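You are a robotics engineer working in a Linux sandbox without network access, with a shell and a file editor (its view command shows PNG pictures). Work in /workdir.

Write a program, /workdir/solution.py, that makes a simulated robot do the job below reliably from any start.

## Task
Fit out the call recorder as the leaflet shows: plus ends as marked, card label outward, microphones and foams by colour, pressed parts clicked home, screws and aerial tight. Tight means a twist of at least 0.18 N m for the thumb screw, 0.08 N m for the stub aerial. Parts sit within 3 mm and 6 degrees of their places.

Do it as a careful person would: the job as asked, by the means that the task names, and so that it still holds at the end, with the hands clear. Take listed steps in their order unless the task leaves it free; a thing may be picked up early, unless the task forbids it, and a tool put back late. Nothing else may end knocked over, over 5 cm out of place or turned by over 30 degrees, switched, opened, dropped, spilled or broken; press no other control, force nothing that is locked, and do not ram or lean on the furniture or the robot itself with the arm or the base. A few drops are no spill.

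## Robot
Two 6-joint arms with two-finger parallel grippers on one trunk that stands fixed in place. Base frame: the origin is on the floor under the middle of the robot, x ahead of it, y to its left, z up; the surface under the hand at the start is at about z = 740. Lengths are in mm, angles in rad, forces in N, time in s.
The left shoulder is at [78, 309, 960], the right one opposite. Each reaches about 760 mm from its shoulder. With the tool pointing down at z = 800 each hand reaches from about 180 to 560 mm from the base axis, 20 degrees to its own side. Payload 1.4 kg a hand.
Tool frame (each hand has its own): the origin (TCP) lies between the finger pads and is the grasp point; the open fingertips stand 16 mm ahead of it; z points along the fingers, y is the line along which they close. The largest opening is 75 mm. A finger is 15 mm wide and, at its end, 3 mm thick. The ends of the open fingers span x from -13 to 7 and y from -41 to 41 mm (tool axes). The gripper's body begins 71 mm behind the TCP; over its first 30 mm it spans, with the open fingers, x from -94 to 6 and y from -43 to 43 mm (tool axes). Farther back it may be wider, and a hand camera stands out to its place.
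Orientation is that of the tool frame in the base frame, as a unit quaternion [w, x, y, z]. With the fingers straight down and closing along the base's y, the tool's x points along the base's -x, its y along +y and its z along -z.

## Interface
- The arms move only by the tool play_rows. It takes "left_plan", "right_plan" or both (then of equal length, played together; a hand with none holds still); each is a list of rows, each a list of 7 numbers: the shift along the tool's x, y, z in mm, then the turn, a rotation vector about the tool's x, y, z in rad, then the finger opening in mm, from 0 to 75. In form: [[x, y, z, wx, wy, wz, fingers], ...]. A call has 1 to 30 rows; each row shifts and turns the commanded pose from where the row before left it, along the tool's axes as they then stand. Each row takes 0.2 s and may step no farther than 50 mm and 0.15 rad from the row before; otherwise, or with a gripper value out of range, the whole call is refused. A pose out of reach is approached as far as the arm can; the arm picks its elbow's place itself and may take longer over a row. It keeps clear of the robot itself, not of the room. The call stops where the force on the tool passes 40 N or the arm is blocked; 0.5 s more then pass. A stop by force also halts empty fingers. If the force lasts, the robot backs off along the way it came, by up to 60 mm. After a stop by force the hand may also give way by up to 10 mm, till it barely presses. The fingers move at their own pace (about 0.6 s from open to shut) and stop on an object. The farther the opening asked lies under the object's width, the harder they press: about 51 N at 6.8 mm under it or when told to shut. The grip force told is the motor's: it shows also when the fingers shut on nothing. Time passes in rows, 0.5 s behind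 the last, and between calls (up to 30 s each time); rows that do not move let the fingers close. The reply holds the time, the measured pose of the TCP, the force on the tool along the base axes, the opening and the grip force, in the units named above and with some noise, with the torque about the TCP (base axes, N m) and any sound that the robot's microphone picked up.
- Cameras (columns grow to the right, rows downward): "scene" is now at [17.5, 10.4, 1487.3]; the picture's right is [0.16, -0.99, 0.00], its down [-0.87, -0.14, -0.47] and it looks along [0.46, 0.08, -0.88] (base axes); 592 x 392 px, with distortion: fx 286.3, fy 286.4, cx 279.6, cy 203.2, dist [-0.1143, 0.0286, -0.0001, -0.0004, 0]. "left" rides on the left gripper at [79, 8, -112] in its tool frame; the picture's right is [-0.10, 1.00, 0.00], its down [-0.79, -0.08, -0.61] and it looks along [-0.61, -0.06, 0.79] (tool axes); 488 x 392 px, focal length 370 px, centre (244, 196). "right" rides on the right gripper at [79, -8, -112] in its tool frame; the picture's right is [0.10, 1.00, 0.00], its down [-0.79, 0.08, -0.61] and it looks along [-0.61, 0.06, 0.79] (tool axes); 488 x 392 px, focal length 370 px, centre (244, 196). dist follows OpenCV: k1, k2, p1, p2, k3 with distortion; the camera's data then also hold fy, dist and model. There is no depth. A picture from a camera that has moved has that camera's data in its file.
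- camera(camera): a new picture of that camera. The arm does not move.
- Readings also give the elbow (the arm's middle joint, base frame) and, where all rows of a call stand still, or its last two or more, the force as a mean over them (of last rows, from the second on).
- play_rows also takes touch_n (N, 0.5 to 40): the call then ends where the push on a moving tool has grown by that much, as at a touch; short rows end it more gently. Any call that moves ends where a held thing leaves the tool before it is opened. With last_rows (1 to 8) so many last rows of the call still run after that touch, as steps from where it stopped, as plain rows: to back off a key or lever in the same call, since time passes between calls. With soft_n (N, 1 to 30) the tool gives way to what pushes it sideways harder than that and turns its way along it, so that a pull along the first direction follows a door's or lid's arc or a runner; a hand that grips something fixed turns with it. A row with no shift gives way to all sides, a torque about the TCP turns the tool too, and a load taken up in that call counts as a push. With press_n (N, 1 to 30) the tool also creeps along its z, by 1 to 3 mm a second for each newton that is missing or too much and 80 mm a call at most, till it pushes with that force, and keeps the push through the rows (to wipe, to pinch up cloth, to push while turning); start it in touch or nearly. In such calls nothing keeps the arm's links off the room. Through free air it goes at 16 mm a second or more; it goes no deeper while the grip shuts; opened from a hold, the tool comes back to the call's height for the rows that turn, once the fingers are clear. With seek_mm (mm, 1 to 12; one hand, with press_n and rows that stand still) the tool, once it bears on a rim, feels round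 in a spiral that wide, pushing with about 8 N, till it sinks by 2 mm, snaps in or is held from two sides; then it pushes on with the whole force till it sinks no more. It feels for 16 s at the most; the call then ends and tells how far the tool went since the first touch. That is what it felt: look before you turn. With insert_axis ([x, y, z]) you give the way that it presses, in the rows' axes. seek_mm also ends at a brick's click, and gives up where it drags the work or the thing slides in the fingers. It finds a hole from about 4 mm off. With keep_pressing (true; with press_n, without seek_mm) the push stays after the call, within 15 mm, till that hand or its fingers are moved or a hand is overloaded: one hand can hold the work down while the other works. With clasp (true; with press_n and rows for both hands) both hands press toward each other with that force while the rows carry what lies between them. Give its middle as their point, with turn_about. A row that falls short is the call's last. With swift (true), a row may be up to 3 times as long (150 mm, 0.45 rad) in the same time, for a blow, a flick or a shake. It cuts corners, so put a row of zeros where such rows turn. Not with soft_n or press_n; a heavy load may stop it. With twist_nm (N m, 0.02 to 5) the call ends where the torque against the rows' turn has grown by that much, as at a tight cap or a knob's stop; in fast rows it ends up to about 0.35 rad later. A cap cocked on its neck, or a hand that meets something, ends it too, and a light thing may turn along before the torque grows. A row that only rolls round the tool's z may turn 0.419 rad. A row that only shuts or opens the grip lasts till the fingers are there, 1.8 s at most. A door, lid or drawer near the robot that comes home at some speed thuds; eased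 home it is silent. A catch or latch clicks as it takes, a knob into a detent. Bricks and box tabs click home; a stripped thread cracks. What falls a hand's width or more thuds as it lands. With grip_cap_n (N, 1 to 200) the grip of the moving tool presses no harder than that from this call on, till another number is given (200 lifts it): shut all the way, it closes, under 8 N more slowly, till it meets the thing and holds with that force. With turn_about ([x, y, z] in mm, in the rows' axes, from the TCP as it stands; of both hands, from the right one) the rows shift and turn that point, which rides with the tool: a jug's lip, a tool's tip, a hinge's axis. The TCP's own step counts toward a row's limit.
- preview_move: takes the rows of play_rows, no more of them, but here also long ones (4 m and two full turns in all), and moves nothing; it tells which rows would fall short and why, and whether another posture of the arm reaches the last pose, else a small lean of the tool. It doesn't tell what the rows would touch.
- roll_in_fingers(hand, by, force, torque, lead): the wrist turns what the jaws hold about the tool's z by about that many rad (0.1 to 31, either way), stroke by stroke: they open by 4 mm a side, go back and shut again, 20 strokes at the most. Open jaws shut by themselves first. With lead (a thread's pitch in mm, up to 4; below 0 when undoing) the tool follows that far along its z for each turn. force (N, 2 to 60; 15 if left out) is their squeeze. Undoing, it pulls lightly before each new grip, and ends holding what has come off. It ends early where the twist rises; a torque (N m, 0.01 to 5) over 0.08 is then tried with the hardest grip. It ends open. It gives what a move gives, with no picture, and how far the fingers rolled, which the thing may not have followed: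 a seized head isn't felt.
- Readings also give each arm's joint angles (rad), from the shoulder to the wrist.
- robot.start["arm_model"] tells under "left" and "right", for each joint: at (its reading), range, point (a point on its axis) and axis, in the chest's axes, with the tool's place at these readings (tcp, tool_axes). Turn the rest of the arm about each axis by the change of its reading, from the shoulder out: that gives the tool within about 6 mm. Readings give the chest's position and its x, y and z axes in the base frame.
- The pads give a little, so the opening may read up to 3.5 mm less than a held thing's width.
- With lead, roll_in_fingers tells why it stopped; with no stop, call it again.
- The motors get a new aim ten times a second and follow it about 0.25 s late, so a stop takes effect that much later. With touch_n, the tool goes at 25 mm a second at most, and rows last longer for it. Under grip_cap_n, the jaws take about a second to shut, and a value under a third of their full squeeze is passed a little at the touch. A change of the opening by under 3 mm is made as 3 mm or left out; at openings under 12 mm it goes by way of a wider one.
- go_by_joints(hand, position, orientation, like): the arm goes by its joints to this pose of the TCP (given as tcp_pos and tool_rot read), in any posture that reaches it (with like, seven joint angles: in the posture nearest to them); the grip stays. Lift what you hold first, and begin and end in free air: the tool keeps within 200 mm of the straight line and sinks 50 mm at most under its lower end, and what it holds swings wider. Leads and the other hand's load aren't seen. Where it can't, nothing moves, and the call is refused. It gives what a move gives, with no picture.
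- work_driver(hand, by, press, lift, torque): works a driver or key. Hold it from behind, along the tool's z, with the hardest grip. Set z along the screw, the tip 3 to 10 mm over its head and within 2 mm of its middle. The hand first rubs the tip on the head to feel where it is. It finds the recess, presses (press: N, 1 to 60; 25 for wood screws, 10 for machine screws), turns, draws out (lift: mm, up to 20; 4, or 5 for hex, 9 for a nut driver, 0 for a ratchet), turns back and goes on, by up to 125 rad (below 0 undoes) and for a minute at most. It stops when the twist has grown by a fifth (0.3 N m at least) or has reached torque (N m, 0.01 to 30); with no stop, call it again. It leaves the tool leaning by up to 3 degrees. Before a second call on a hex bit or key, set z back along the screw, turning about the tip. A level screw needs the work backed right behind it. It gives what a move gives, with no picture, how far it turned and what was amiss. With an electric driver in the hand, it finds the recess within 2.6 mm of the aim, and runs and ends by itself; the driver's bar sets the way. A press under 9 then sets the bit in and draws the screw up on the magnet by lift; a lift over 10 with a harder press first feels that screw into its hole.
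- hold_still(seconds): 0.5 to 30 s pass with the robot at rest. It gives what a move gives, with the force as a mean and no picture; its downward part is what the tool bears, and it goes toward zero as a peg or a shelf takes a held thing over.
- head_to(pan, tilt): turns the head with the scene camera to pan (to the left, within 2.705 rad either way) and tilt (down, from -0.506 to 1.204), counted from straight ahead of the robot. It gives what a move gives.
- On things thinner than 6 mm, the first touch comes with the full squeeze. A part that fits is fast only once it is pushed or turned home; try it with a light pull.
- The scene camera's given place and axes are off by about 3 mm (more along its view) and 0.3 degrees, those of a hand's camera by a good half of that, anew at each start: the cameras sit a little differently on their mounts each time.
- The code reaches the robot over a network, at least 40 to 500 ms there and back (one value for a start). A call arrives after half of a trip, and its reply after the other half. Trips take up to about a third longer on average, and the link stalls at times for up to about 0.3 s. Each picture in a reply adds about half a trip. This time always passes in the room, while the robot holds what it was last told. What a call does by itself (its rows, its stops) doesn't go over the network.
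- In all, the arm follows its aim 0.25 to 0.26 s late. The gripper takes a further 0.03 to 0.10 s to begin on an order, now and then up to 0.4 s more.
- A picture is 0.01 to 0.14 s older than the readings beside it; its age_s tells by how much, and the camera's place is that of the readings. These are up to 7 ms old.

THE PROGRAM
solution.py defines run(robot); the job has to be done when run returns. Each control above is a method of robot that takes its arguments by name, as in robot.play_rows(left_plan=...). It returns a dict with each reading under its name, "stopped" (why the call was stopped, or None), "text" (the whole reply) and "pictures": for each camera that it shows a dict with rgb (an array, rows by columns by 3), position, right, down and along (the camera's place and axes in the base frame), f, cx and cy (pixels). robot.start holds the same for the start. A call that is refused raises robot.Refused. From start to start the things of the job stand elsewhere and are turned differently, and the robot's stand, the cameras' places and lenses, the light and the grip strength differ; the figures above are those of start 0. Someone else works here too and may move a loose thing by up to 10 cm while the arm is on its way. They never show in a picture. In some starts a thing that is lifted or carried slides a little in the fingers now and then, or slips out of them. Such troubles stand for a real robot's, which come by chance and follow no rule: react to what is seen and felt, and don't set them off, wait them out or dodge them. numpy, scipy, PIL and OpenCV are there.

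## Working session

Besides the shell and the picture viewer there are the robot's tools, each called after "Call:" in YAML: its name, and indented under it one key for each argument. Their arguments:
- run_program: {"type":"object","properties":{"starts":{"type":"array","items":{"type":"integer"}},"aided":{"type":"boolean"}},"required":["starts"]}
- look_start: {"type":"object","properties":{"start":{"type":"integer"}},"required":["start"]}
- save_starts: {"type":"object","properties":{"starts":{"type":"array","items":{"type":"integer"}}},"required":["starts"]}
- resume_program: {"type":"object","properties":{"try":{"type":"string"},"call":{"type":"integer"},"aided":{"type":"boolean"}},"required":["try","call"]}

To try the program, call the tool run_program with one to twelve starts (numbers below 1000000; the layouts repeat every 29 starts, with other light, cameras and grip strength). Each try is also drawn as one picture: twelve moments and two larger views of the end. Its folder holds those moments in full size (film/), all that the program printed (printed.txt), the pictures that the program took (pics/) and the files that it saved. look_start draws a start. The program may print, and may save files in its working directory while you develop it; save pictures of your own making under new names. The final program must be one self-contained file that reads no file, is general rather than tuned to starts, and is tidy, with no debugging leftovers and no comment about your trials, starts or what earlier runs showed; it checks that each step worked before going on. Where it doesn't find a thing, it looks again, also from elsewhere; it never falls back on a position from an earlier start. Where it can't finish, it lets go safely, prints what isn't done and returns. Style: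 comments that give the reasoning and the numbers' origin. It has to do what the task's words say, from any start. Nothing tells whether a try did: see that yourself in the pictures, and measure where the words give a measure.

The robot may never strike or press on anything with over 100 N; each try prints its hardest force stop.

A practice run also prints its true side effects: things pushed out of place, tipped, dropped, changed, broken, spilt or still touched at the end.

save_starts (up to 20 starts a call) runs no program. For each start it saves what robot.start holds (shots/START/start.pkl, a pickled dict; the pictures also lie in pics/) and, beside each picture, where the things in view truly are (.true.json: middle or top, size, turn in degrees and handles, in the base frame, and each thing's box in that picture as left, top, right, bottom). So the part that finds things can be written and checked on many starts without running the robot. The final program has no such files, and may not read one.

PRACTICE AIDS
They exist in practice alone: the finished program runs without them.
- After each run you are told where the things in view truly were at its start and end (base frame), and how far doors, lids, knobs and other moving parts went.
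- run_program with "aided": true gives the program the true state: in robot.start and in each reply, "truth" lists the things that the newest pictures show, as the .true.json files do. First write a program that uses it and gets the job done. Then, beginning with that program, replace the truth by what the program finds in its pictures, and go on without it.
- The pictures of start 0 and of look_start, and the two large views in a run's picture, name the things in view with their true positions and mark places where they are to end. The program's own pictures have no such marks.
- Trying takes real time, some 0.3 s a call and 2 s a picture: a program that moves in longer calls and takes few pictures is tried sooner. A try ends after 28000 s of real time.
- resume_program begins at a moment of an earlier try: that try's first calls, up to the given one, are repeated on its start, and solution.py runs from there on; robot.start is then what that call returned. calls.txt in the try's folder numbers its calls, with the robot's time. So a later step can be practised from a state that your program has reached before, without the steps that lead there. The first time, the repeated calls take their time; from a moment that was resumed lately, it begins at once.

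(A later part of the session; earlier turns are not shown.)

```bash
cd /workdir && cat dev/p1_math.py dev/p2_models.py
```

```text
import copy

import cv2
import numpy as np
from scipy.spatial.transform import Rotation

# ---------------------------------------------------------------- geometry
# Poses are 4 x 4 matrices, lengths are in mm and angles in rad.
X, Y, Z = np.eye(3)


def unit(v):
    v = np.asarray(v, float)
    return v / (np.linalg.norm(v, axis=-1, keepdims=True) + 1e-12)


def norm(v):
    return float(np.linalg.norm(v))


def shift(*p):
    T = np.eye(4)
    T[:3, 3] = p if len(p) == 3 else p[0]
    return T


def turn(vector):
    T = np.eye(4)
    T[:3, :3] = cv2.Rodrigues(np.asarray(vector, float))[0]
    return T


def frame(x, z, origin):
    """The pose with this z axis, and its x axis as near to x as can be."""
    z = unit(z)
    y = unit(np.cross(z, x))
    T = shift(origin)
    T[:3, :3] = np.array([np.cross(y, z), y, z]).T
    return T


def inv(T):
    out = np.eye(4)
    out[:3, :3] = T[:3, :3].T
    out[:3, 3] = -T[:3, :3].T @ T[:3, 3]
    return out


def apply(T, points):
    return np.asarray(points, float) @ T[:3, :3].T + T[:3, 3]


def rotvec(T):
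    return Rotation.from_matrix(T[:3, :3]).as_rotvec()


def nudge(x):
    """The pose of a shift x[:3] and a rotation vector x[3:6]."""
    T = turn(x[3:6])
    T[:3, 3] = x[:3]
    return T


def gap(A, B):
    """Shift and turn from pose A to pose B, in A's axes."""
    D = inv(A) @ B
    return np.r_[D[:3, 3], rotvec(D)]


def about(point, x):
    """The motion nudge(x) with its turn about `point`."""
    return shift(point) @ nudge(x) @ shift(-np.asarray(point, float))


def lever(T, origin, point):
    """Maps a small motion about `origin`, in T's axes, to that of `point` in the base's."""
    R = T[:3, :3]
    return np.block([[R, np.cross(R.T, point - origin).T], [np.zeros((3, 3)), R]])


def yaw_of(T):
    return float(np.arctan2(T[1, 0], T[0, 0]))


def wrap(angle):
    return (angle + np.pi) % (2 * np.pi) - np.pi


def circle(radius, centre, n=24):
    a = 2 * np.pi * np.arange(n) / n
    return np.c_[radius * np.cos(a), radius * np.sin(a), np.zeros(n)] + centre


def square(n):
    """A grid of n by n points between -1 and 1."""
    return np.stack(np.meshgrid(*[np.linspace(-1, 1, n)] * 2), -1).reshape(-1, 2)


class Mesh:
    """Convex coloured faces. Faces that are not 'sure' hide what lies behind
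    them, but their edges are not looked for in a picture."""

    def __init__(self):
        self.faces, self.colour, self.sure = [], [], []

    def face(self, points, colour, sure=True):
        self.faces.append(np.asarray(points, float))
        self.colour.append(colour)
        self.sure.append(sure)

    def loft(self, rings, colours, sure=True):
        """Skin over rings (anticlockwise seen from the last one). One colour
        for each band; the two ends come first and last. None leaves it out."""
        rings = np.asarray(rings, float)
        if colours[0] is not None:
            self.face(rings[0][::-1], colours[0], sure)
        for a, b, colour in zip(rings, rings[1:], colours[1:]):
            for i in range(len(a) if colour is not None else 0):
                self.face([a[i - 1], a[i], b[i], b[i - 1]], colour, sure)
        if colours[-1] is not None:
            self.face(rings[-1], colours[-1], sure)

    def box(self, xs, ys, zs, colour, sure=True):
        (x0, x1), (y0, y1) = sorted(xs), sorted(ys)
        self.loft([[(x0, y0, z), (x1, y0, z), (x1, y1, z), (x0, y1, z)] for z in zs], [colour] * 3, sure)

    def lathe(self, profile, colours, centre=(0, 0), sure=True):
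        """A body of revolution from (radius, height) pairs."""
        self.loft([circle(r, (*centre, z)) for r, z in profile], colours, sure)

    def patch(self, xs, ys, z, colour, sure=True):
        (x0, x1), (y0, y1) = sorted(xs), sorted(ys)
        self.face([(x0, y0, z), (x1, y0, z), (x1, y1, z), (x0, y1, z)], colour, sure)

    def done(self, creases=False):
        """Finds the edges. Without `creases` only outlines and borders between
        colours count, since shading is hard to foresee on small round things."""
        self.colour = np.array(self.colour)
        self.points = np.vstack(self.faces)
        self.start = np.cumsum([0] + [len(f) for f in self.faces])
        self.normal = unit([np.cross(f, np.roll(f, -1, 0)).sum(0) for f in self.faces])
        owners = {}
        for k, f in enumerate(self.faces):
            keys = [tuple(p) for p in f.round(3)]
            for i in range(len(f) if self.sure[k] else 0):
                edge = (self.start[k] + (i - 1) % len(f), self.start[k] + i)
                owners.setdefault(frozenset((keys[i - 1], keys[i])), [edge]).append(k)
        self.edge = np.array([o[0] for o in owners.values()], int).reshape(-1, 2)
        self.sides = np.array([(o[1], o[-1]) for o in owners.values()], int).reshape(-1, 2)
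        a, b = self.sides.T
        self.sharp = ((a == b) | (self.colour[a] != self.colour[b])
                      | (creases & ((self.normal[a] * self.normal[b]).sum(1) < 0.8)))
        return self

    def dots(self, step):
        """About one point for each `step` squared of the surface: its place, its
        normal times the area it stands for, and its colour."""
        corners, owner = zip(*[(f[[0, i, i + 1]], k) for k, f in enumerate(self.faces) for i in range(1, len(f) - 1)])
        a, b, c = np.array(corners).transpose(1, 0, 2)
        total = np.cumsum(np.linalg.norm(np.cross(b - a, c - a), axis=1) / 2)
        n = int(total[-1] / step ** 2)
        k = np.searchsorted(total, (np.arange(n) + 0.5) * total[-1] / n)
        s, t = (np.arange(n)[:, None] * r % 1 for r in (0.7548777, 0.5698403))      # spread evenly
        points = a[k] + np.sqrt(s) * (b[k] - a[k] + t * (c[k] - b[k]))
        face = np.array(owner)[k]
        return points, self.normal[face] * total[-1] / n, self.colour[face]
from p1_math import *

# ------------------------------------------------------------------ models
# Sizes were measured from pictures of the parts, and colours are as they look
# from above once the table's is scaled to MAT's. Each thing's z axis points up as it
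# stands or is fitted, from its lowest point; a cell's runs from minus to plus.
TABLE = 740.0
MAT, GREEN, GREY, HOLE, BLACK, STEEL, BRASS, RED, YELLOW, ORANGE, BLUE, WHITE, WOOD, PAPER = range(14)
PAINTS = np.float32([(180, 166, 136), (80, 84, 55), (106, 101, 89), (18, 17, 14), (46, 44, 40), (118, 113, 103),
                     (140, 100, 42), (145, 44, 35), (180, 142, 32), (165, 100, 45), (50, 58, 78), (215, 206, 192),
                     (187, 156, 109), (205, 195, 177)])

# Places in the case: x runs along the deck toward the yellow socket, y toward the deck.
FLOOR, RIM, DECK, LID_TOP = 7.0, 28.0, 40.0, 45.0
CRADLES = [(-56, 2), (-56, -44), (8, 2), (8, -44)]
SLOT, RING, STUD = (66, -46), (66, 2), (0, 60.3)
BOSSES = [(-102.2, -21), (102.2, -21)]
SOCKETS = {"red": (-85, 60.3), "yellow": (85, 60.3)}


def slab(xs, ys, zs):
    """A box for the collision test."""
    low, high = np.sort([xs, ys, zs], 1).T
    return shift((low + high) / 2), (high - low) / 2, False


def drum(radius, zs, centre=(0, 0)):
    """An upright cylinder for the collision test."""
    return shift(*centre, np.mean(zs)), np.array([radius, radius, (zs[1] - zs[0]) / 2]), True


class Kind:
    """A sort of thing: how it looks, the room it takes and how it can rest.
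    A rest is (tilt of its axis, height of its middle over what it rests on)."""

    def __init__(self, mesh, solids, rests=((0, None),), turns=1):
        self.mesh, self.solids = mesh, solids
        self.turns = turns          # how often it looks the same in a full turn; 0 if round
        self.length = mesh.points[:, 2].max()
        self.middle = np.array([0, 0, self.length / 2])
        self.size = np.linalg.norm(mesh.points - self.middle, axis=1).max()
        self.big = self.size > 100
        self.rests = [(tilt, self.length / 2 if height is None else height) for tilt, height in rests]
        self.dots = mesh.dots(self.size / (9 if self.big else 6.5))
        balls = []
        for pose, half, is_round in solids:
            r = min(half.min(), 14)
            lines = [np.linspace(r - h, h - r, int((h - r) / max(r, 8) + 1.8)) for h in half]
            points = np.stack(np.meshgrid(*lines), -1).reshape(-1, 3)
            if is_round:
                points = points[np.hypot(*points[:, :2].T) <= half[0] - r + 0.01] if r == half[0] else \
                    np.vstack([circle(half[0] - r, (0, 0, z), 8) for z in lines[2]])
            balls += [(*p, r) for p in apply(pose, points)]
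        self.balls = np.array(balls)


def make_case():
    m = Mesh()
    m.box((-115, 115), (39.7, 81), (2.6, DECK), GREEN)
    m.loft([[(d - 115, d - 81, z), (115 - d, d - 81, z), (115 - d, 38.8 - d, z), (d - 115, 38.8 - d, z)]
            for d, z in ((0, 2.6), (0, RIM), (2.8, RIM), (2.8, FLOOR))], [None, GREEN, GREEN, GREEN, GREY])
    m.lathe([(2.9, DECK), (2.9, 48)], [None, BRASS, BRASS], STUD)
    m.lathe([(12.9, FLOOR), (12.9, 15.3), (9.9, 15.3), (9.9, FLOOR + 0.1)], [None, BLACK, BLACK, BLACK, GREY], RING)
    m.box((51, 81), (-51.5, -40.5), (FLOOR, 19), GREY, sure=False)
    solids = [slab((-115, 115), (39.7, 81), (0, DECK)), slab((-115, 115), (-81, 39), (0, FLOOR)),
              slab((-115, 115), (-81, -78.2), (0, RIM)), slab((-115, 115), (36, 39), (0, RIM)),
              drum(3, (DECK, 49), STUD), drum(13, (FLOOR, 16), RING), slab((51, 81), (-51.5, -40.5), (FLOOR, 20))]
    for s, colour, boss, socket in zip((-1, 1), (RED, YELLOW), BOSSES, SOCKETS.values()):
        m.box((s * 92.15, s * 112.2), (-30.1, -11.9), (FLOOR, RIM + 0.3), GREEN)
        m.face(circle(3.07, (*boss, RIM + 0.4)), HOLE)
        m.face(circle(14, (*socket, DECK + 0.1), 32), colour)
        m.face(circle(6.1, (*socket, DECK + 0.2)), HOLE)
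        solids += [slab((s * 112, s * 115), (-81, 39), (0, RIM)), slab((s * 92, s * 113), (-30, -12), (0, RIM))]
    for x, y in CRADLES:
        m.patch((x + 1.2, x + 12.2), (y - 2, y + 2), FLOOR + 0.1, RED)
        m.patch((x + 4.7, x + 8.7), (y - 5.5, y + 5.5), FLOOR + 0.1, RED)
        for s in (-1, 1):
            m.box((x + s * 26, x + s * 29), (y - 7, y + 7), (FLOOR, 27.7), STEEL, sure=False)
            for t in (-1, 1):
                m.box((x + s * 16.85, x + s * 22.25), (y + t * 13.65, y + t * 15.65), (FLOOR, 21.1), BLACK)
            solids += [slab((x + s * 25, x + s * 29), (y - 7, y + 7), (FLOOR, 28)),
                       slab((x + s * 17, x + s * 22), (y - 15.6, y + 15.6), (FLOOR, 21))]
    return Kind(m.done(creases=True), solids)


def make_lid():
    m = Mesh()
    m.box((-115, 115), (-59.9, 59.9), (6, 22.8), GREEN)       # it stands on four tabs, 6 mm high
    m.box((-34.4, 34.4), (-4.85, 4.85), (22.8, 40.9), BLACK)
    for x, _ in BOSSES:
        m.face(circle(3.5, (x, 0, 22.9)), HOLE)
    return Kind(m.done(creases=True), [slab((-115, 115), (-60, 60), (0, 23)), slab((-35, 35), (-5, 5), (23, 41))], turns=2)


def make_plank(length, width, height, fittings=()):
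    m, boxes = Mesh(), [((-length, length), (-width, width), (0, height)), *fittings]
    for box in boxes:
        m.box(*box, WOOD, sure=box is boxes[0])
    return Kind(m.done(creases=True), [slab(*box) for box in boxes], turns=2)


def make_leaflet():
    """An A3 sheet on a stand, leaning back by 33 degrees. It is known by its three darkest pictures."""
    lean, m, dark = turn(0.57 * Y), Mesh(), Mesh()
    m.face(apply(lean, [(0, 210, 2), (0, -210, 2), (0, -210, 301), (0, 210, 301)]), PAPER)
    for corners in ([(-77, 14), (-173, 14), (-173, 81), (-77, 81)], [(69, 42), (3, 14), (-19, 53), (45, 76)],
                    [(190, 136), (128, 112), (111, 135), (172, 159)]):
        for mesh in (m, dark):
            mesh.face(apply(lean, [(-0.3, y, z) for y, z in corners]), GREEN)
    kind = Kind(m.done(), [(lean @ shift(20, 0, 150), np.array([25, 212, 158]), False)])
    kind.dots = dark.done().dots(8)
    return kind


def make_card():
    m = Mesh()
    m.box((-11.95, 11.95), (-1, 1), (0, 32), BLUE)
    m.face([(-9.7, -1.1, 14.6), (9.7, -1.1, 14.6), (9.7, -1.1, 29.1), (-9.7, -1.1, 29.1)], WHITE)
    return Kind(m.done(), [slab((-12, 12), (-1.5, 1.5), (0, 32))])


def make_round(profile, colours, drums, rests, shiny=None):
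    """A turned part. The edges of its shiny steel end are not relied on."""
    m = Mesh()
    m.lathe(profile, colours)
    if shiny:
        m.lathe(shiny, [STEEL] * len(shiny) + [None], sure=False)
    return Kind(m.done(), [drum(r, zs) for r, *zs in drums], rests, turns=0)


def make_microphone(colour):
    return make_round([(9.7, 12.2), (10.1, 12.6), (10.1, 31.4), (9.7, 31.8), (7.8, 31.8), (7.8, 63.5), (6.1, 65.2)],
                      [colour] * 5 + [BLACK] * 3, [(5, 0, 12), (10.5, 12, 32), (8, 32, 65)],
                      [(1.64, 10), (0, 20.6)], shiny=[(4, 0), (4.9, 1), (4.9, 12.2)])


def make_foam(colour):
    return make_round([(13.5, 0), (15.9, 3), (15.9, 28.8), (13.2, 37)], [colour] * 5, [(16, 0, 38)], [(0, None), (1.57, 16)])


CASE, LID, LEAFLET, CARD = make_case(), make_lid(), make_leaflet(), make_card()
BLOCK = make_plank(120, 60.2, 30)
# The board has sixteen pegs and, at x = -78, the card's holder.
BOARD = make_plank(110, 65, 8.6, [((-93, -63), (-40, -30), (8.6, 21))] + [
    ((x - 3, x + 3), (y - 2, y + 2), (8.6, 13)) for x in (-23, 14, 51, 88) for y in (-46.7, -23.3, 23.3, 46.7)])
CELL = make_round([(10.8, 0), (12.7, 0), (12.7, 31.6), (12.7, 47.4), (12.5, 48.1), (10.8, 48.1)],
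                  [STEEL, BLUE, BLUE, ORANGE, BLUE, BLUE, STEEL], [(13, 0, 48.5)], [(1.571, 13), (0, None)])
DRIER = make_round([(9.35, 0), (9.35, 8.6), (9.35, 20.4), (9.35, 28.9), (8.8, 29.5)],
                   [WHITE, WHITE, ORANGE, WHITE, WHITE, WHITE], [(9.5, 0, 30)], [(0, None), (1.571, 9.5)])
SCREW = make_round([(11.4, 31.8), (12.75, 33.1), (12.75, 44.4), (11.4, 45.8)], [BLACK] * 5,
                   [(3, 0, 23), (6, 23, 32), (12.7, 32, 46)], [(1.571, 12.6), (1.26, 9), (0, 0)],
                   shiny=[(1.7, 0), (2.7, 1.5), (2.7, 23), (6, 23), (6, 31.8)])
AERIAL = make_round([(10.4, 0), (10.4, 4.7), (10.4, 20), (4.4, 27), (4.4, 60.2), (3.4, 68.3)],
                    [BRASS, BRASS] + [BLACK] * 5, [(10.5, 0, 23), (4.5, 23, 69)], [(0, None), (1.571, 10.5), (1.71, 7.5)])
MICROPHONES = {"red": make_microphone(RED), "yellow": make_microphone(YELLOW)}
FOAMS = {"red": make_foam(RED), "yellow": make_foam(YELLOW)}

# A finger's sections: z, x of its far edge, y of its inner and outer faces. Its near face is at x = 6.2.
SECTIONS = np.array([(-61, -76, 3.1, 24.5), (-53.1, -66.5, 3.1, 25.25), (-10.6, -29.6, 0.97, 7.55),
                     (2.7, -16.8, 0, 5.17), (16.2, -4.65, 0.03, 2.8)])


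def make_finger(s):
    m = Mesh()
    m.loft([[(x, s * a, z), (6.2, s * a, z), (6.2, s * b, z), (x, s * b, z)][::s] for z, x, a, b in SECTIONS], [BLACK] * 6)
    if s > 0:
        m.box((-12, 6.5), (-36, 25), (-72, -61), BLACK, sure=False)       # its rack
    return m.done()


def make_body():
    m = Mesh()
    m.box((-92, 4), (-43, 43), (-105, -71), BLACK, sure=False)
    return m.done()


FINGERS, BODY = {s: make_finger(s) for s in (-1, 1)}, make_body()
```

```bash
cd /workdir && cat dev/p3_vision.py
```

```text
from p2_models import *

# ------------------------------------------------------------------ vision
# Things are found by drawing their models into a picture and moving them till
# the drawn edges lie on the picture's edges.
# Brightness and two colour differences; colour weighs more as shading spares it.
OPPONENT = np.float32([[0.33, 0.34, 0.33], [0.9, -0.9, 0], [0.4, 0.4, -0.8]])


class View:
    """A picture as a pinhole camera at `pose` (x right, y down, z along) sees it."""

    def __init__(self, rgb, f, centre, pose):
        self.rgb, self.f, self.centre, self.pose = rgb, f, np.array(centre, float), pose
        self.size = np.array(rgb.shape[1::-1])
        self.raw, self.tones = rgb, rgb @ OPPONENT.T
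        self.robot = []     # (mesh, pose in the camera's frame) of robot parts in view
        self.blind = np.zeros(rgb.shape[:2], np.uint8)      # pixels that tell nothing
        self.table = self.blind == 0                        # pixels with the table behind them

    def develop(self, gain):
        self.rgb = self.raw * gain
        self.tones = self.rgb @ OPPONENT.T

    def pixels(self, local):
        return self.f * local[..., :2] / np.maximum(local[..., 2:], 1.0) + self.centre

    def project(self, points):
        return self.pixels(apply(inv(self.pose), points))

    def rays(self, uv):
        uv = (np.asarray(uv, float) - self.centre) / self.f
        return np.concatenate([uv, np.ones_like(uv[..., :1])], -1) @ self.pose[:3, :3].T

    def at_height(self, uv, z):
        d = self.rays(uv)
        return self.pose[:3, 3] + d * (z - self.pose[2, 3]) / np.minimum(d[..., 2:], -1e-3)

    def window(self, mesh, pose, margin):
        """Corners of the part of the picture that holds this mesh."""
        uv = self.project(apply(pose, mesh.points))
        low = np.clip(uv.min(0) - margin, 0, self.size - 2).astype(int)
        return low, np.clip(uv.max(0) + margin + 1, low + 2, self.size).astype(int)


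class Drawing:
    """What a view would show of items = [(mesh, pose), ...] and the robot.
    owner is the item's index, -1 for the table and -2 for the robot."""

    def __init__(self, view, items, window=None):
        self.low, high = window or (np.zeros(2, int), view.size)
        shape = tuple((high - self.low)[::-1])
        self.f = view.f
        self.centre = view.centre - self.low
        self.near = np.zeros(shape, np.float32)     # 1 / depth
        self.owner = np.full(shape, -1, np.int16)
        self.rgb = np.empty(shape + (3,), np.float32)
        self.rgb[:] = PAINTS[MAT]
        self.paint = np.full(shape, MAT, np.uint8)
        self.up = view.pose[2, :3]
        back = inv(view.pose)
        for k, (mesh, pose) in enumerate(items):
            self.add(mesh, back @ pose, k)
        for mesh, local in view.robot:
            self.add(mesh, local, -2)

    def add(self, mesh, local, owner):
        P = apply(local, mesh.points)
        N = mesh.normal @ local[:3, :3].T
        first = mesh.start[:-1]
        away = (N * P[first]).sum(1)
        uv = self.f * P[:, :2] / np.maximum(P[:, 2:], 5.0) + self.centre
        size = self.near.shape[::-1]
        low = np.clip(np.floor(np.minimum.reduceat(uv, first)), 0, size).astype(int)
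        high = np.clip(np.ceil(np.maximum.reduceat(uv, first)) + 1, 0, size).astype(int)
        shown = (away < -1e-3) & (high > low).all(1) & (np.minimum.reduceat(P[:, 2], first) > 5)
        colour = PAINTS[mesh.colour] * (0.64 + 0.36 * N @ self.up)[:, None]    # the light comes from above
        for k in np.flatnonzero(shown):
            (u0, v0), (u1, v1) = low[k], high[k]
            mask = np.zeros((v1 - v0, u1 - u0), np.uint8)
            corners = (uv[mesh.start[k]:mesh.start[k + 1]] - low[k]) * 16
            cv2.fillConvexPoly(mask, np.rint(corners).astype(np.int32), 1, shift=4)
            a, b, c = N[k] / away[k]
            near = ((np.arange(u0, u1) - self.centre[0]) * (a / self.f)
                    + ((np.arange(v0, v1) - self.centre[1]) * (b / self.f) + c)[:, None])
            near = np.minimum(near, 1 / P[mesh.start[k]:mesh.start[k + 1], 2].min())
            area = np.s_[v0:v1, u0:u1]
            wins = (mask > 0) & (near > self.near[area])
            self.near[area][wins] = near[wins]
            self.owner[area][wins] = owner
            self.rgb[area][wins] = colour[k]
            self.paint[area][wins] = mesh.colour[k]

    def read(self, layer, uv):
        return pixel(layer, uv - self.low)


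def pixel(image, uv):
    uv = np.clip(np.rint(uv).astype(int), 0, np.array(image.shape[1::-1]) - 1)
    return image[uv[..., 1], uv[..., 0]]


def sample(image, uv):
    uv = uv.astype(np.float32)
    return cv2.remap(image, uv[..., 0], uv[..., 1], cv2.INTER_LINEAR, borderMode=cv2.BORDER_REPLICATE)


def likeness(seen, wanted, level):
    """0..1: how well colour steps `seen` match the steps `wanted` where the
    picture has the brightness `level`."""
    size, due = np.linalg.norm(seen, axis=-1), np.linalg.norm(wanted, axis=-1)
    cos = (seen * wanted).sum(-1) / (size * due + 1e-6)
    strong = size ** 2 / (size ** 2 + (0.16 * due + 0.03 * level + 2) ** 2)
    return strong * np.maximum(cos, 0) ** 2


class Outline:
    """Points on the edges of items[index] that a view should show, each with
    the colour step that is to be expected across it."""

    def __init__(self, view, items, index, margin=12, most=450):
        self.view = view
        mesh, pose = items[index]
        local = inv(view.pose) @ pose
        P = apply(local, mesh.points)
        front = (mesh.normal @ local[:3, :3].T * P[mesh.start[:-1]]).sum(1) < 0
        a, b = front[mesh.sides].T
        ends = mesh.edge[((a != b) | (mesh.sharp & a)) & (P[mesh.edge, 2].min(1) > 10)]
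        uv = view.pixels(P)
        span = uv[ends[:, 1]] - uv[ends[:, 0]]
        length = np.minimum(np.linalg.norm(span, axis=1), 600) + 1e-6
        total = np.r_[0, np.cumsum(length)]
        along = np.arange(0.7, total[-1], np.clip(total[-1] / 1500, 1.5, 3))
        k = np.searchsorted(total, along) - 1
        self.ends, self.share = ends[k], ((along - total[k]) / length[k])[:, None]
        self.normal = unit(span[k]) @ [[0, 1], [-1, 0]]
        self.lay_on(mesh)
        seen = apply(local, self.points)
        self.uv = view.pixels(seen)

        drawing = Drawing(view, items, view.window(mesh, pose, margin + 4))
        across = self.uv[:, None] + self.normal[:, None] * np.array([-1.6, 1.6])[:, None]
        tones = drawing.read(drawing.rgb, across) @ OPPONENT.T
        # Shade can undo a small step in brightness, so there the colour counts the more.
        self.stress = np.ones((len(tones), 3), np.float32)
        self.stress[:, 0] = np.clip(np.abs(tones[:, 1, 0] - tones[:, 0, 0]) / (0.42 * tones[..., 0].mean(1)), 0.45, 1) ** 2
        self.step = (tones[:, 1] - tones[:, 0]) * self.stress
        owner = drawing.read(drawing.owner, across)
        hidden = cv2.dilate((drawing.owner == -2).astype(np.uint8), np.ones((5, 5), np.uint8))
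        keep = np.flatnonzero(
            (drawing.read(drawing.near, across).min(1) * (seen[:, 2] - 2.5) < 1) & (owner == index).any(1)
            & (np.linalg.norm(self.step, axis=1) > 12) & (drawing.read(hidden, self.uv) == 0)
            & ((self.uv > 3) & (self.uv < view.size - 4)).all(1) & (pixel(view.blind, self.uv) == 0))
        if len(keep) > most:
            keep = keep[np.linspace(0, len(keep) - 1, most).astype(int)]
        for name in ("ends", "share", "normal", "points", "uv", "step", "stress"):
            setattr(self, name, getattr(self, name)[keep])
        self.count = len(keep)

    def lay_on(self, mesh):
        self.points = (1 - self.share) * mesh.points[self.ends[:, 0]] + self.share * mesh.points[self.ends[:, 1]]

    def slide(self, reach, best=3):
        """The likeliest shifts in the picture, within `reach` px, of the outline as a whole."""
        pick = np.s_[::max(1, self.count // 160)]
        stride = 1.0 if reach <= 10 else 2.0
        line = np.arange(-reach, reach + 0.1, stride)
        shifts = np.stack(np.meshgrid(line, line), -1).reshape(-1, 2)
        soft = cv2.GaussianBlur(self.view.tones, (0, 0), 0.6 * stride)
        at = self.uv[pick] + shifts[:, None]
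        a, b = (sample(soft, at + s * stride * self.normal[pick]) for s in (-1.1, 1.1))
        score = likeness((b - a) * self.stress[pick], self.step[pick], (a + b)[..., 0] / 2 * self.stress[pick, 0])
        score = score.mean(1).reshape(len(line), -1)
        peaks = np.flatnonzero(score >= cv2.dilate(score, np.ones((5, 5), np.uint8)))
        peaks = peaks[np.argsort(-score.ravel()[peaks])[:best]]
        return [(float(score.ravel()[k]), shifts[k]) for k in peaks]

    def search(self, reach):
        """Finds up to four edges across each point, to a fraction of a pixel."""
        s = np.arange(-reach - 1.5, reach + 1.6, 0.5)
        at = self.uv[:, None] + self.normal[:, None] * s[:, None]
        side = self.normal[:, None, ::-1] * (0.8, -0.8)
        line = sum(sample(self.view.tones, at + k * side) for k in (-1, 0, 1)) / 3 * self.stress[:, None]
        steps, s = line[:, 4:] - line[:, :-4], s[2:-2]
        rise = (steps * unit(self.step)[:, None]).sum(-1)
        left, mid, right = rise[:, :-2], rise[:, 1:-1], rise[:, 2:]
        quality = likeness(steps, self.step[:, None], line[:, 2:-2, 0])[:, 1:-1] * ((mid >= left) & (mid > right))
        exact = s[1:-1] + 0.25 * (right - left) / np.maximum(2 * mid - left - right, 1e-6)
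        top = np.argsort(-quality, axis=1)[:, :4]
        self.quality = np.take_along_axis(quality, top, 1)
        self.found = np.clip(np.take_along_axis(exact, top, 1), -reach - 1, reach + 1)

    def offsets(self, local):
        return ((self.view.pixels(apply(local, self.points)) - self.uv) * self.normal).sum(1)

    def match(self, offsets, blur):
        """Each point's miss in px and its weight, taking edges within about `blur` px."""
        miss = offsets[:, None] - self.found
        w = self.quality * np.exp(-0.5 * (miss / blur) ** 2)
        total = w.sum(1) + 1e-9
        return (w * miss).sum(1) / total, total / (total + 0.25)

    def support(self, offsets):
        """The share of the outline that lies on a fitting edge."""
        miss = offsets[:, None] - self.found
        return float((self.quality * np.exp(-0.5 * (miss / 1.1) ** 2)).max(1).mean())


STEPS = np.diag(np.repeat([1e-3, 1e-5], 3))       # for derivatives by differences


def settle(outline, place, x, prior, blurs):
    """Least squares on edges. place(x) is the outline's pose in the camera's
    frame; x is drawn toward zero with the information matrix `prior`.
    Returns x, the outline's support and the information that it adds."""
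    for k, blur in enumerate(blurs):
        now = outline.offsets(place(x))
        if k % 3 == 0:
            J = np.array([(outline.offsets(place(x + d)) - now) / d.sum() for d in STEPS]).T
        miss, weight = outline.match(now, blur)
        # Neighbouring points err together, so each counts for less than its own 0.3 px.
        weight = weight / (1.0 + blur ** 2)
        H = J.T @ (J * weight[:, None])
        x = x - np.linalg.solve(H + prior, J.T @ (weight * miss) + prior @ x)
    return x, outline.support(outline.offsets(place(x))), H


WIDE = (3.5, 3, 2.5, 2, 1.6, 1.3, 1, 1, 0.8)
NARROW = (1.5, 1.2, 1, 0.8, 0.7, 0.7)


def fit(view, items, centre, cov):
    """Moves items[0] about `centre` onto the picture's edges, given the
    covariance of that motion. Returns as settle() does, or None."""
    (mesh, pose), others, back = items[0], items[1:], inv(view.pose)
    prior = np.linalg.inv(cov)

    def place(x):
        return back @ about(centre, x) @ pose

    def outline(x, margin=12):
        return Outline(view, [(mesh, about(centre, x) @ pose)] + others, 0, margin)

    first = outline(np.zeros(6))
    if first.count < 12:
        return None
    # First the outline is slid about as a whole, also turned a little round the line of sight.
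    middle = apply(pose, first.points).mean(0)
    J = np.array([(view.project(apply(about(centre, d), middle)) - view.project(middle)) / 1e-4
                  for d in np.eye(6) * 1e-4]).T
    reach = int(np.clip(3 * np.sqrt(np.linalg.eigvalsh(J @ cov @ J.T)[-1]), 4, 48))
    gain = cov @ J.T @ np.linalg.inv(J @ cov @ J.T + np.eye(2) * 0.25)
    ray = np.r_[0, 0, 0, unit(middle - view.pose[:3, 3])]
    roll = cov @ ray / np.sqrt(ray @ cov @ ray)
    roll -= gain @ J @ roll
    starts = []
    for k in (0, -1.3, 1.3) if abs(roll @ ray) * norm(first.uv.std(0)) > 2.5 else (0,):
        shape = outline(k * roll) if k else first
        if shape.count >= 12:
            starts += [(score * np.exp(-0.01 * (x @ prior @ x)), x) for score, d in shape.slide(reach, 2)
                       for x in [k * roll + gain @ d]]
    starts.sort(key=lambda s: -s[0])
    best = None
    for score, x in starts[:3]:
        if score < 0.75 * starts[0][0]:
            break
        for blurs, span in ((WIDE, 7), (WIDE[3:], 4), (NARROW, 3))[int(reach <= 8):]:
            shape = outline(x, span)
            if shape.count < 12:
                break
            shape.search(span)
            x, support, H = settle(shape, place, x, prior, blurs)
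        else:
            if best is None or support > best[1]:
                best = x, support, H
    return best


def misfit(rgb, paint, blur=0.06):
    """How badly a paint explains each pixel. Shade dims a paint; gloss, and
    blur by about the share `blur`, mix the colour of table or wood into it."""
    own, mat = PAINTS[paint], PAINTS[MAT]
    share, spread, mixed = {MAT: (0.95, 0.13, 0), WOOD: (0.9, 0.17, 0), WHITE: (0.85, 0.15, 0.03)}.get(paint, (0.78, 0.2, blur))
    ways = np.array([own * spread, mat * (mixed + 0.02), (PAINTS[WOOD] - mat) * mixed * 1.5])
    cov = ways.T @ ways + np.eye(3) * 3.5 ** 2
    d = (rgb - (share * own + mixed * mat)) @ np.linalg.cholesky(np.linalg.inv(cov)).astype(np.float32)
    return np.log1p(np.minimum(np.einsum("...i,...i", d, d), 50) / 3) + np.float32(np.log(np.linalg.det(cov) / 2e5) / 6)


class Clues:
    """For each pixel, how much better a paint explains it than the things
    that are known already. This finds things anywhere, to a few mm."""

    def __init__(self, view, items, play):
        self.view, self.play = view, np.ones((2 * play + 1,) * 2, np.uint8)
        smooth = cv2.GaussianBlur(view.rgb, (0, 0), 0.5)
        blur = 0.04 + 0.035 * (view.pose[2, 3] - TABLE) / view.f        # it grows with the size of a pixel
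        self.costs = np.array([misfit(smooth, paint, blur) for paint in range(len(PAINTS))])
        self.rest = self.costs[MAT].copy()
        self.near = np.zeros_like(self.rest)
        self.open = (view.blind == 0) & view.table
        self.explain(items)

    def explain(self, items, window=None):
        """Takes known things into account; they may be drawn `play` px off."""
        drawing = Drawing(self.view, items, window)
        (u, v), (h, w) = drawing.low, drawing.near.shape
        area = np.s_[v:v + h, u:u + w]
        for paint in np.unique(drawing.paint):
            there = cv2.dilate((drawing.paint == paint).astype(np.uint8), self.play) > 0
            np.minimum(self.rest[area], self.costs[paint][area], out=self.rest[area], where=there)
        self.near[area] = np.maximum(self.near[area], drawing.near)
        # The leaflet shows pictures of the very things that are looked for.
        covered = (drawing.owner == -2) | np.isin(drawing.owner, [k for k, (m, _) in enumerate(items) if m is LEAFLET.mesh])
        self.open[area] &= cv2.dilate(covered.astype(np.uint8), np.ones((7, 7), np.uint8)) == 0

    def copy(self):
        twin = copy.copy(self)
        twin.rest, twin.near, twin.open = self.rest.copy(), self.near.copy(), self.open.copy()
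        return twin

    def maps(self, kind):
        paints, index = np.unique(kind.dots[2], return_inverse=True)
        return (self.rest - self.costs[paints]) * self.open, index

    def weigh(self, kind, maps, attitude, centres, stride=1):
        """The clues under a thing in this attitude at each of `centres`: their sum
        over its whole area, as a mean, and the share of that area that is in sight."""
        (layers, index), view = maps, self.view
        back = inv(view.pose)
        R = (back @ attitude)[:3, :3]
        centres = apply(back, centres).astype(np.float32)
        area = np.maximum(-unit(centres) @ (kind.dots[1][::stride] @ R.T).T, 0).astype(np.float32)
        used = area.any(0)
        area, P = area[:, used], centres[:, None] + ((kind.dots[0][::stride][used] - kind.middle) @ R.T).astype(np.float32)
        u, v = (np.rint(P[..., i] / np.maximum(P[..., 2], 1) * view.f + view.centre[i]).astype(np.int32) for i in (0, 1))
        at = np.clip(v, 0, view.size[1] - 1) * view.size[0] + np.clip(u, 0, view.size[0] - 1)
        shown = area * ((u >= 0) & (u < view.size[0]) & (v >= 0) & (v < view.size[1])
                        & self.open.take(at) & (self.near.take(at) * (P[..., 2] - 9) < 1))
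        whole = area.sum(1) + 1e-6
        total = (shown * layers.take(at + index[::stride][used] * self.rest.size)).sum(1)
        return total * stride, total / whole, shown.sum(1) / whole
```

```bash
cd /workdir && cat dev/p4_arm.py
```

```text
from p3_vision import *

# --------------------------------------------------------------------- arm
# Joint angles q are counted from the posture with the upper arm upright and
# the tool straight down; the lengths are those of robot.start["arm_model"].
HALF = np.pi / 2
LOW = np.array([-2.58, -1.536, 0.035 - HALF, -1.536 - HALF, -1.536, -2.059])
HIGH = np.array([2.58, 2.059, 3.054 - HALF, 1.536 - HALF, 1.536, 2.059])
LINKS = [(Z, (0, 0, 0)), (Y, (20, 0, 0)), (Y, (0, 0, 264)), (Y, (245, 0, 60)), (X, (0, 0, -74)), (Z, (0, 0, 0))]
DOWN = turn(np.pi * Y)
FLANGE = DOWN @ shift(44, 0, 166.3)
FOREARM, BEND = np.hypot(245, 60), np.arctan2(245, 60)
# The hand cameras' mean places on the tool; each start's own is measured.
MOUNT = {"left": shift(78.55, 8.07, -110.89) @ turn((-0.4940, -0.5450, 1.6024)),
         "right": shift(79.19, -7.81, -111.47) @ turn((-0.5327, -0.4831, 1.4159))}
# Measured on the joints: stiffness in N mm / rad, the lag behind the command
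# that friction causes, and half the play between motor and link, in rad.
STIFF = np.array([80, 80, 80, 10, 10, 10]) * 1e3
DRAG = np.array([5.5, 21, 13, 12, 10, 9]) * 1e-3
PLAY = np.array([3, 0, 0, 0, 1.5, 1.5]) * 1e-3
# What a fit of joint offsets and the foot's place leaves over, in mm and rad.
STRAY = np.repeat([0.6, 0.003], 3)


def chain(q):
    """The six joints' frames and the tool's, seen from the arm's foot."""
    frames, T = [], np.eye(4)
    for (axis, offset), angle in zip(LINKS, q):
        step = turn(axis * angle)
        step[:3, 3] = offset
        T = T @ step
        frames.append(T)
    return frames + [T @ FLANGE]


def angles(T):
    """The inverse of chain() with the elbow up; None out of reach."""
    wrist = T[:3, 3] - T[:3, :3] @ (44, 0, 166.3)
    swing = np.arctan2(wrist[1], wrist[0])
    M = (turn(-swing * Z) @ T @ DOWN)[:3, :3]
    pitch = np.arctan2(M[0, 2], M[2, 2])
    x, z = np.hypot(*wrist[:2]) - 20 + 74 * np.sin(pitch), wrist[2] + 74 * np.cos(pitch)
    cos = (x * x + z * z - 264 ** 2 - FOREARM ** 2) / (2 * 264 * FOREARM)
    if abs(cos) > 1:
        return None
    elbow = np.arccos(cos)
    shoulder = np.arctan2(x, z) - np.arctan2(FOREARM * np.sin(elbow), 264 + FOREARM * cos)
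    return np.array([swing, shoulder, elbow - BEND, pitch - shoulder - elbow + BEND,
                     np.arcsin(min(max(-M[1, 2], -1), 1)), np.arctan2(M[1, 0], M[1, 1])])


def slack(q):
    """How far a posture is from the joints' ends and from the stretched elbow."""
    return float(min((q - LOW).min(), (HIGH - q).min(), q[2] + BEND - 0.15))


def jacobian(frames, point):
    """Shift of a point, and the turn, for each joint (base axes)."""
    axes = np.array([F[:3, :3] @ axis for F, (axis, _) in zip(frames, LINKS)])
    return np.vstack([np.cross(axes, point - np.array([F[:3, 3] for F in frames[:6]])).T, axes.T])


def finger_balls():
    """Balls (x, y, z, radius) that fill the finger on the +y side when shut."""
    balls = []
    for z in (14.8, 10, 5, 0, -6, -13, -21, -30, -40, -50, -60):
        far, inner, outer = (np.interp(z, SECTIONS[:, 0], SECTIONS[:, k]) for k in (1, 2, 3))
        r = (outer - inner) / 2
        balls += [(x, inner + r, z, r) for x in np.linspace(far + r, 6.4 - r, int((6.4 - far) / (4 + r)) + 1)]
    return np.array(balls)


FINGER = finger_balls()
PALM = np.array([(x, y, -86, 15) for x in (-79, -56, -33, -9) for y in (-29, -10, 10, 29)]
                + [(x, y, z, 4) for x in (-90, 2) for y in np.linspace(-40, 40, 7) for z in (-75, -97)]
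                + [(-44, 0, z, 34) for z in (-115, -140, -166)]
                + [(x, 0, -124, 10) for x in range(-5, 80, 14)]       # the camera's stalk
                + [(86, 0, -122, 26)], float)                         # the camera, on either hand


def hand_balls(opening):
    finger = FINGER + (0, opening / 2, 0, 0)
    return np.vstack([finger, finger * (1, -1, 1, 1), PALM])


def moved(T, balls):
    return np.c_[apply(T, balls[:, :3]), balls[:, 3]]


def read_pose(reply, name):
    T = shift(reply[name + "_tcp_pos"])
    T[:3, :3] = Rotation.from_quat(np.roll(reply[name + "_tool_rot"], -1)).as_matrix()
    return T


def camera_pose(picture):
    return frame(picture["right"], picture["along"], picture["position"])


class Obstacles:
    """Boxes and cylinders, as (pose, half sizes, is round), and the table."""

    def __init__(self, solids, balls=None):
        self.poses = np.array([s[0] for s in solids]).reshape(-1, 4, 4)
        self.half = np.array([s[1] for s in solids], float).reshape(-1, 3)
        self.round = np.array([s[2] for s in solids], bool)
        self.span = np.einsum("kij,kj->ki", np.abs(self.poses[:, :3, :3]), self.half)
        self.balls = balls      # the other arm

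    def distances(self, balls, far=30.0, table=True):
        """Each ball's distance from the nearest obstacle, `far` at most."""
        p, r = balls[:, :3], balls[:, 3]
        out = np.minimum(p[:, 2] - TABLE, far + r) if table else far + r
        close = (np.abs(p[:, None] - self.poses[:, :3, 3]) < self.span + (r + far)[:, None, None]).all(-1)
        i, k = np.nonzero(close)
        local = np.abs(np.einsum("ni,nij->nj", p[i] - self.poses[k, :3, 3], self.poses[k, :3, :3]))
        local[:, 0] = np.where(self.round[k], np.hypot(local[:, 0], local[:, 1]), local[:, 0])
        local[self.round[k], 1] = -1e3
        d = local - self.half[k]
        np.minimum.at(out, i, np.sqrt((np.maximum(d, 0) ** 2).sum(1)) + np.minimum(d.max(1, initial=-1e3), 0))
        if self.balls is not None:
            # The robot keeps its arms apart by itself; 20 mm more spares it that.
            big = np.flatnonzero(r > 12)
            apart = np.linalg.norm(p[big, None] - self.balls[:, :3], axis=-1) - self.balls[:, 3]
            out[big] = np.minimum(out[big], apart.min(1) - 20)
        return out - r

    def clearance(self, balls, **options):
        return float(self.distances(balls, **options).min())


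class Belief:
    """A Kalman filter over the errors of arms, cameras and things. Each look
    ties a thing to a camera, and so mends both by what is least sure."""

    def __init__(self):
        self.cov, self.nodes = np.zeros((0, 0)), []

    def add(self, node, spread):
        node.slot = slice(len(self.cov), len(self.cov) + len(spread))
        self.cov = np.pad(self.cov, (0, len(spread)))
        self.nodes.append(node)
        self.reset(node.slot, spread)

    def reset(self, slot, spread):
        self.cov[slot] = self.cov[:, slot] = 0
        self.loosen(slot, spread)

    def loosen(self, slot, spread):
        self.cov[slot, slot] += np.diag(np.square(spread))

    def update(self, A, S, x, C):
        """A maps the errors to a motion of covariance S, which was found to be x with covariance C."""
        K = self.cov @ A.T @ np.linalg.inv(S)
        self.cov -= K @ (S - C) @ K.T
        self.cov = (self.cov + self.cov.T) / 2
        for node in self.nodes:
            node.correct(K[node.slot] @ x)


class Body:
    """A thing or the head's camera. It lies at `local` on its parent: the
    base (None), another thing or a hand."""

    def __init__(self, belief, name, kind=None):
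        self.belief, self.name, self.kind = belief, name, kind
        self.parent, self.local = None, np.eye(4)
        self.known = self.fitted = False
        belief.add(self, np.zeros(6))

    @property
    def base(self):
        return np.eye(4) if self.parent is None else self.parent.pose

    @property
    def pose(self):
        return self.base @ self.local

    @property
    def centre(self):
        return apply(self.pose, self.kind.middle if self.kind else np.zeros(3))

    def put(self, pose, spread, parent=None):
        """Sets the pose, with its scatter in the parent's axes."""
        self.parent, self.known = parent, True
        self.local = inv(self.base) @ pose
        self.belief.reset(self.slot, spread)

    def motion(self, point):
        """How each error of the filter moves a point of this body."""
        A = np.zeros((6, len(self.belief.cov))) if self.parent is None else self.parent.motion(point)
        A[:, self.slot] = lever(self.base, self.centre, point)
        return A

    def correct(self, x):
        self.local = about(apply(self.local, self.kind.middle if self.kind else np.zeros(3)), x) @ self.local


class Arm:
    """One arm. All poses are true ones: the readings' errors (an offset on each
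    joint, a misplaced foot and a stray rest at the tool) are measured by eye."""

    def __init__(self, robot, belief, name):
        self.robot, self.belief, self.name = robot, belief, name
        self.side = 1 if name == "left" else -1
        self.stand = shift(60, 300 * self.side, 960)
        self.error = np.zeros(18)
        belief.add(self, np.r_[[0.015, 0.015, 0.015, 0.035, 0.035, 0.04], [5] * 3, [0.01] * 3, STRAY])
        self.correct(self.error)
        self.mount, self.told_mount = MOUNT[name], None
        self.q = np.zeros(6)
        self.heard = ""
        self.load, self.load_at = 0.0, np.zeros(3)      # a held thing's weight in N, and where on the tool
        self.take(robot.start)
        self.grip = self.width
        self.aim = self.motors.copy()           # the commanded joint angles

    def correct(self, x):
        self.error = self.error + x
        self.foot, self.stray = self.stand @ nudge(self.error[6:12]), nudge(self.error[12:])

    def motion(self, point):
        frames, A = self.frames(self.q), np.zeros((6, len(self.belief.cov)))
        A[:, self.slot] = np.hstack([jacobian(frames, point), lever(self.foot, self.foot[:3, 3], point),
                                     lever(frames[-1], frames[-1][:3, 3], point)])
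        return A

    def take(self, reply):
        s, a = self.side, np.radians(np.degrees(reply[self.name + "_joint angles"]).round(1))
        self.weigh(np.array([-s * a[0], a[1], a[3] - HALF, a[4] - HALF, s * (a[5] - HALF), s * a[6]]),
                   read_pose(reply, self.name))
        self.width = reply[self.name + "_grip_width"]
        self.reply = reply

    def weigh(self, q, read):
        """The angles come in steps of 0.1 degrees (0.6 mrad of error), the tool's
        place to 0.1 mm and its turn to 0.8 mrad; all are weighed together."""
        frames = [self.stand @ F for F in chain(q)]
        T = frames[-1]
        J, noise = jacobian(frames, T[:3, 3]), np.diag((np.repeat([0.1, 8e-4], 3) / 6e-4) ** 2)
        self.motors = q + J.T @ np.linalg.solve(J @ J.T + noise, np.r_[(read - T)[:3, 3], rotvec(read @ inv(T))])
        q = np.clip(self.q, self.motors - PLAY, self.motors + PLAY)
        # The stray error belongs to a posture, so it fades as the arm moves on.
        keep, part = np.exp(-norm(q - self.q) / 0.7), slice(self.slot.stop - 6, self.slot.stop)
        self.belief.cov[part] *= keep
        self.belief.cov[:, part] *= keep
        self.belief.loosen(part, STRAY * np.sqrt(1 - keep ** 2))
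        self.correct(np.r_[np.zeros(12), (keep - 1) * self.error[12:]])
        self.q = q

    def frames(self, q):
        frames = [self.foot @ F for F in chain(q + self.error[:6])]
        return frames[:6] + [frames[6] @ self.stray]

    @property
    def pose(self):
        return self.frames(self.q)[-1]

    def solve(self, T, margin=0.07):
        """The readings that put the tool at T, if it can go there."""
        q = angles(inv(self.foot) @ T @ inv(self.stray))
        if q is None or slack(q) < margin or slack(q - self.error[:6]) < margin:
            return None
        return q - self.error[:6]

    def balls(self, q, hand):
        """The arm as balls, given those that ride on the tool."""
        frames = self.frames(q)
        shoulder, elbow, wrist, bend = (frames[k][:3, 3] for k in (1, 2, 3, 4))
        along = np.linspace(0.2, 1, 5)[:, None]
        links = np.vstack([shoulder + (elbow - shoulder) * along, elbow + (wrist - elbow) * along,
                           bend + 40 * frames[3][:3, 0]])
        return np.vstack([moved(frames[-1], hand), np.c_[links, np.full(len(links), 46)]])

    def play(self, aims, **options):
        """Sends commanded joint angles as rows, cut to the rows' limits."""
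        rows, last = [], self.aim
        T = chain(last)[-1]
        for aim in aims:
            # A command beyond the joints' ends would be cut short, and the count of rows lost.
            aim = np.clip(aim, np.maximum(LOW + 0.01, [-9, -9, 0.1 - BEND, -9, -9, -9]), HIGH - 0.01)
            n = int(np.abs(aim - last).max() / 0.12) + 1
            while True:
                poses = [chain(last + (aim - last) * k / n)[-1] for k in range(1, n + 1)]
                steps = [gap(A, B) for A, B in zip([T] + poses, poses)]
                if all(norm(s[:3]) < 48 and norm(s[3:]) < 0.145 for s in steps):
                    break
                n += 1
            rows += [[*map(float, s), float(self.grip)] for s in steps]
            last, T = aim, poses[-1]
        self.aim = last.copy()
        for k in range(0, len(rows), 30):
            self.take(self.robot.play_rows(**{self.name + "_plan": rows[k:k + 30]}, **options))
            self.heard += self.reply["text"]
            if self.reply["stopped"]:
                self.aim = self.motors.copy()
                return False
        return True

    def resync(self):
        """Rows are relative, so after a stop the command is set anew, in free air."""
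        T = self.stand @ chain(self.motors)[-1]
        self.aim = self.motors.copy()
        self.take(self.robot.go_by_joints(hand=self.name, position=T[:3, 3].tolist(),
                                          orientation=np.roll(Rotation.from_matrix(T[:3, :3]).as_quat(), 1).tolist()))

    def sag(self, q):
        """What the command must lead by for the joints to bear the load."""
        frames = self.frames(q)
        return jacobian(frames, apply(frames[-1], self.load_at))[2] * self.load / STIFF if self.load else np.zeros(6)

    def follow(self, path, rest=2, **options):
        """Goes along joint angles, leading each joint by its friction."""
        aims, last = [], self.q
        lead = np.clip(self.aim - self.q - self.sag(self.q), -DRAG - PLAY, DRAG + PLAY)
        for q in path:
            lead = np.where(np.abs(q - last) > 1e-3, np.sign(q - last) * (DRAG + PLAY), lead)
            aims.append(q + lead + self.sag(q))
            last = q
        return self.play(aims + aims[-1:] * rest, **options)

    def eased(self, joints, share):
        """The command with these joints nearer the middle of their friction, so that they stay put."""
        aim, idle = self.aim.copy(), self.motors + self.sag(self.q)
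        aim[joints] = (idle + share * (aim - idle))[joints]
        return aim

    def trim(self, tip, error, within, tries=8):
        """Removes error() = (x, y in mm, yaw in rad) at the tool's point `tip` with the
        wrist alone. Its joints stick and slip, so each one's lag is learnt as it goes."""
        lag = {(j, s): s * DRAG[j] for j in (3, 4, 5) for s in (-1, 1)}
        for k in range(tries + 1):
            miss = error()
            if norm(miss[:2]) < within[0] and abs(miss[2]) < within[1]:
                return True
            if k == tries or norm(miss[:2]) > 12:
                return False
            frames = self.frames(self.q)
            J = jacobian(frames, apply(frames[-1], tip))[[0, 1, 5], 3:]
            n = 3 if abs(miss[2]) > 0.8 * within[1] else 2
            step = np.linalg.solve(J[:n, :n].T @ J[:n, :n] + np.eye(n) * 1e-4, J[:n, :n].T @ miss[:n])
            ways = {3 + i: int(np.sign(d)) for i, d in enumerate(step) if i == 2 or abs(d) * norm(J[:2, i]) > within[0] / 2}
            aim, before, sag = self.eased([0, 1, 2], 1.0 if k else 0.5), self.motors, self.sag(self.q)
            for j, s in ways.items():
                aim[j] = self.q[j] + step[j - 3] + s * PLAY[j] + lag[j, s] + sag[j]
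            if not self.play([aim, aim]):
                return False
            for j, s in ways.items():
                lag[j, s] = (aim - self.motors - sag)[j] + s * 1e-3 * (abs(self.motors[j] - before[j]) < 1.2e-3)

    def arc(self, tip):
        """Where the point `tip` goes for each mm that the shoulder alone lowers it."""
        frames = self.frames(self.q)
        way = jacobian(frames, apply(frames[-1], tip))[:3, 1]
        return way / -way[2], 1 / -way[2]

    def dip(self, tip, depth):
        """Lowers the hand by the shoulder alone, which keeps the other joints where they were trimmed."""
        aim = self.eased([3, 4, 5], 0.3)
        aim[1] = self.motors[1] + self.sag(self.q)[1] + DRAG[1] + depth * self.arc(tip)[1]
        return self.play([aim] * 3)

    def bear(self, tip, q, forces, **options):
        """Stays at the angles q and pushes down at `tip` with each force in turn. Every joint
        gets just the lead that its share of the force needs, so nothing is shoved sideways."""
        frames = self.frames(q)
        share = -jacobian(frames, apply(frames[-1], tip))[2] / STIFF
        return self.play([q + share * (f - self.load) + np.clip(share * f, -DRAG, DRAG) * [0, 1, 1, 0, 0, 0]
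                          for f in forces], **options)

    def line(self, T, step=15.0, start=None):
        """Joint angles along the straight way to T; None if it leaves the reach."""
        start = self.pose if start is None else start
        way = gap(start, T)
        n = int(max(norm(way[:3]) / step, norm(way[3:]) / 0.08)) + 1
        path = [self.solve(start @ nudge(way * k / n), 0.02) for k in range(1, n + 1)]
        return None if any(q is None for q in path) else path

    def set_grip(self, opening, **options):
        self.grip = opening
        return self.play([self.aim], **options)
```

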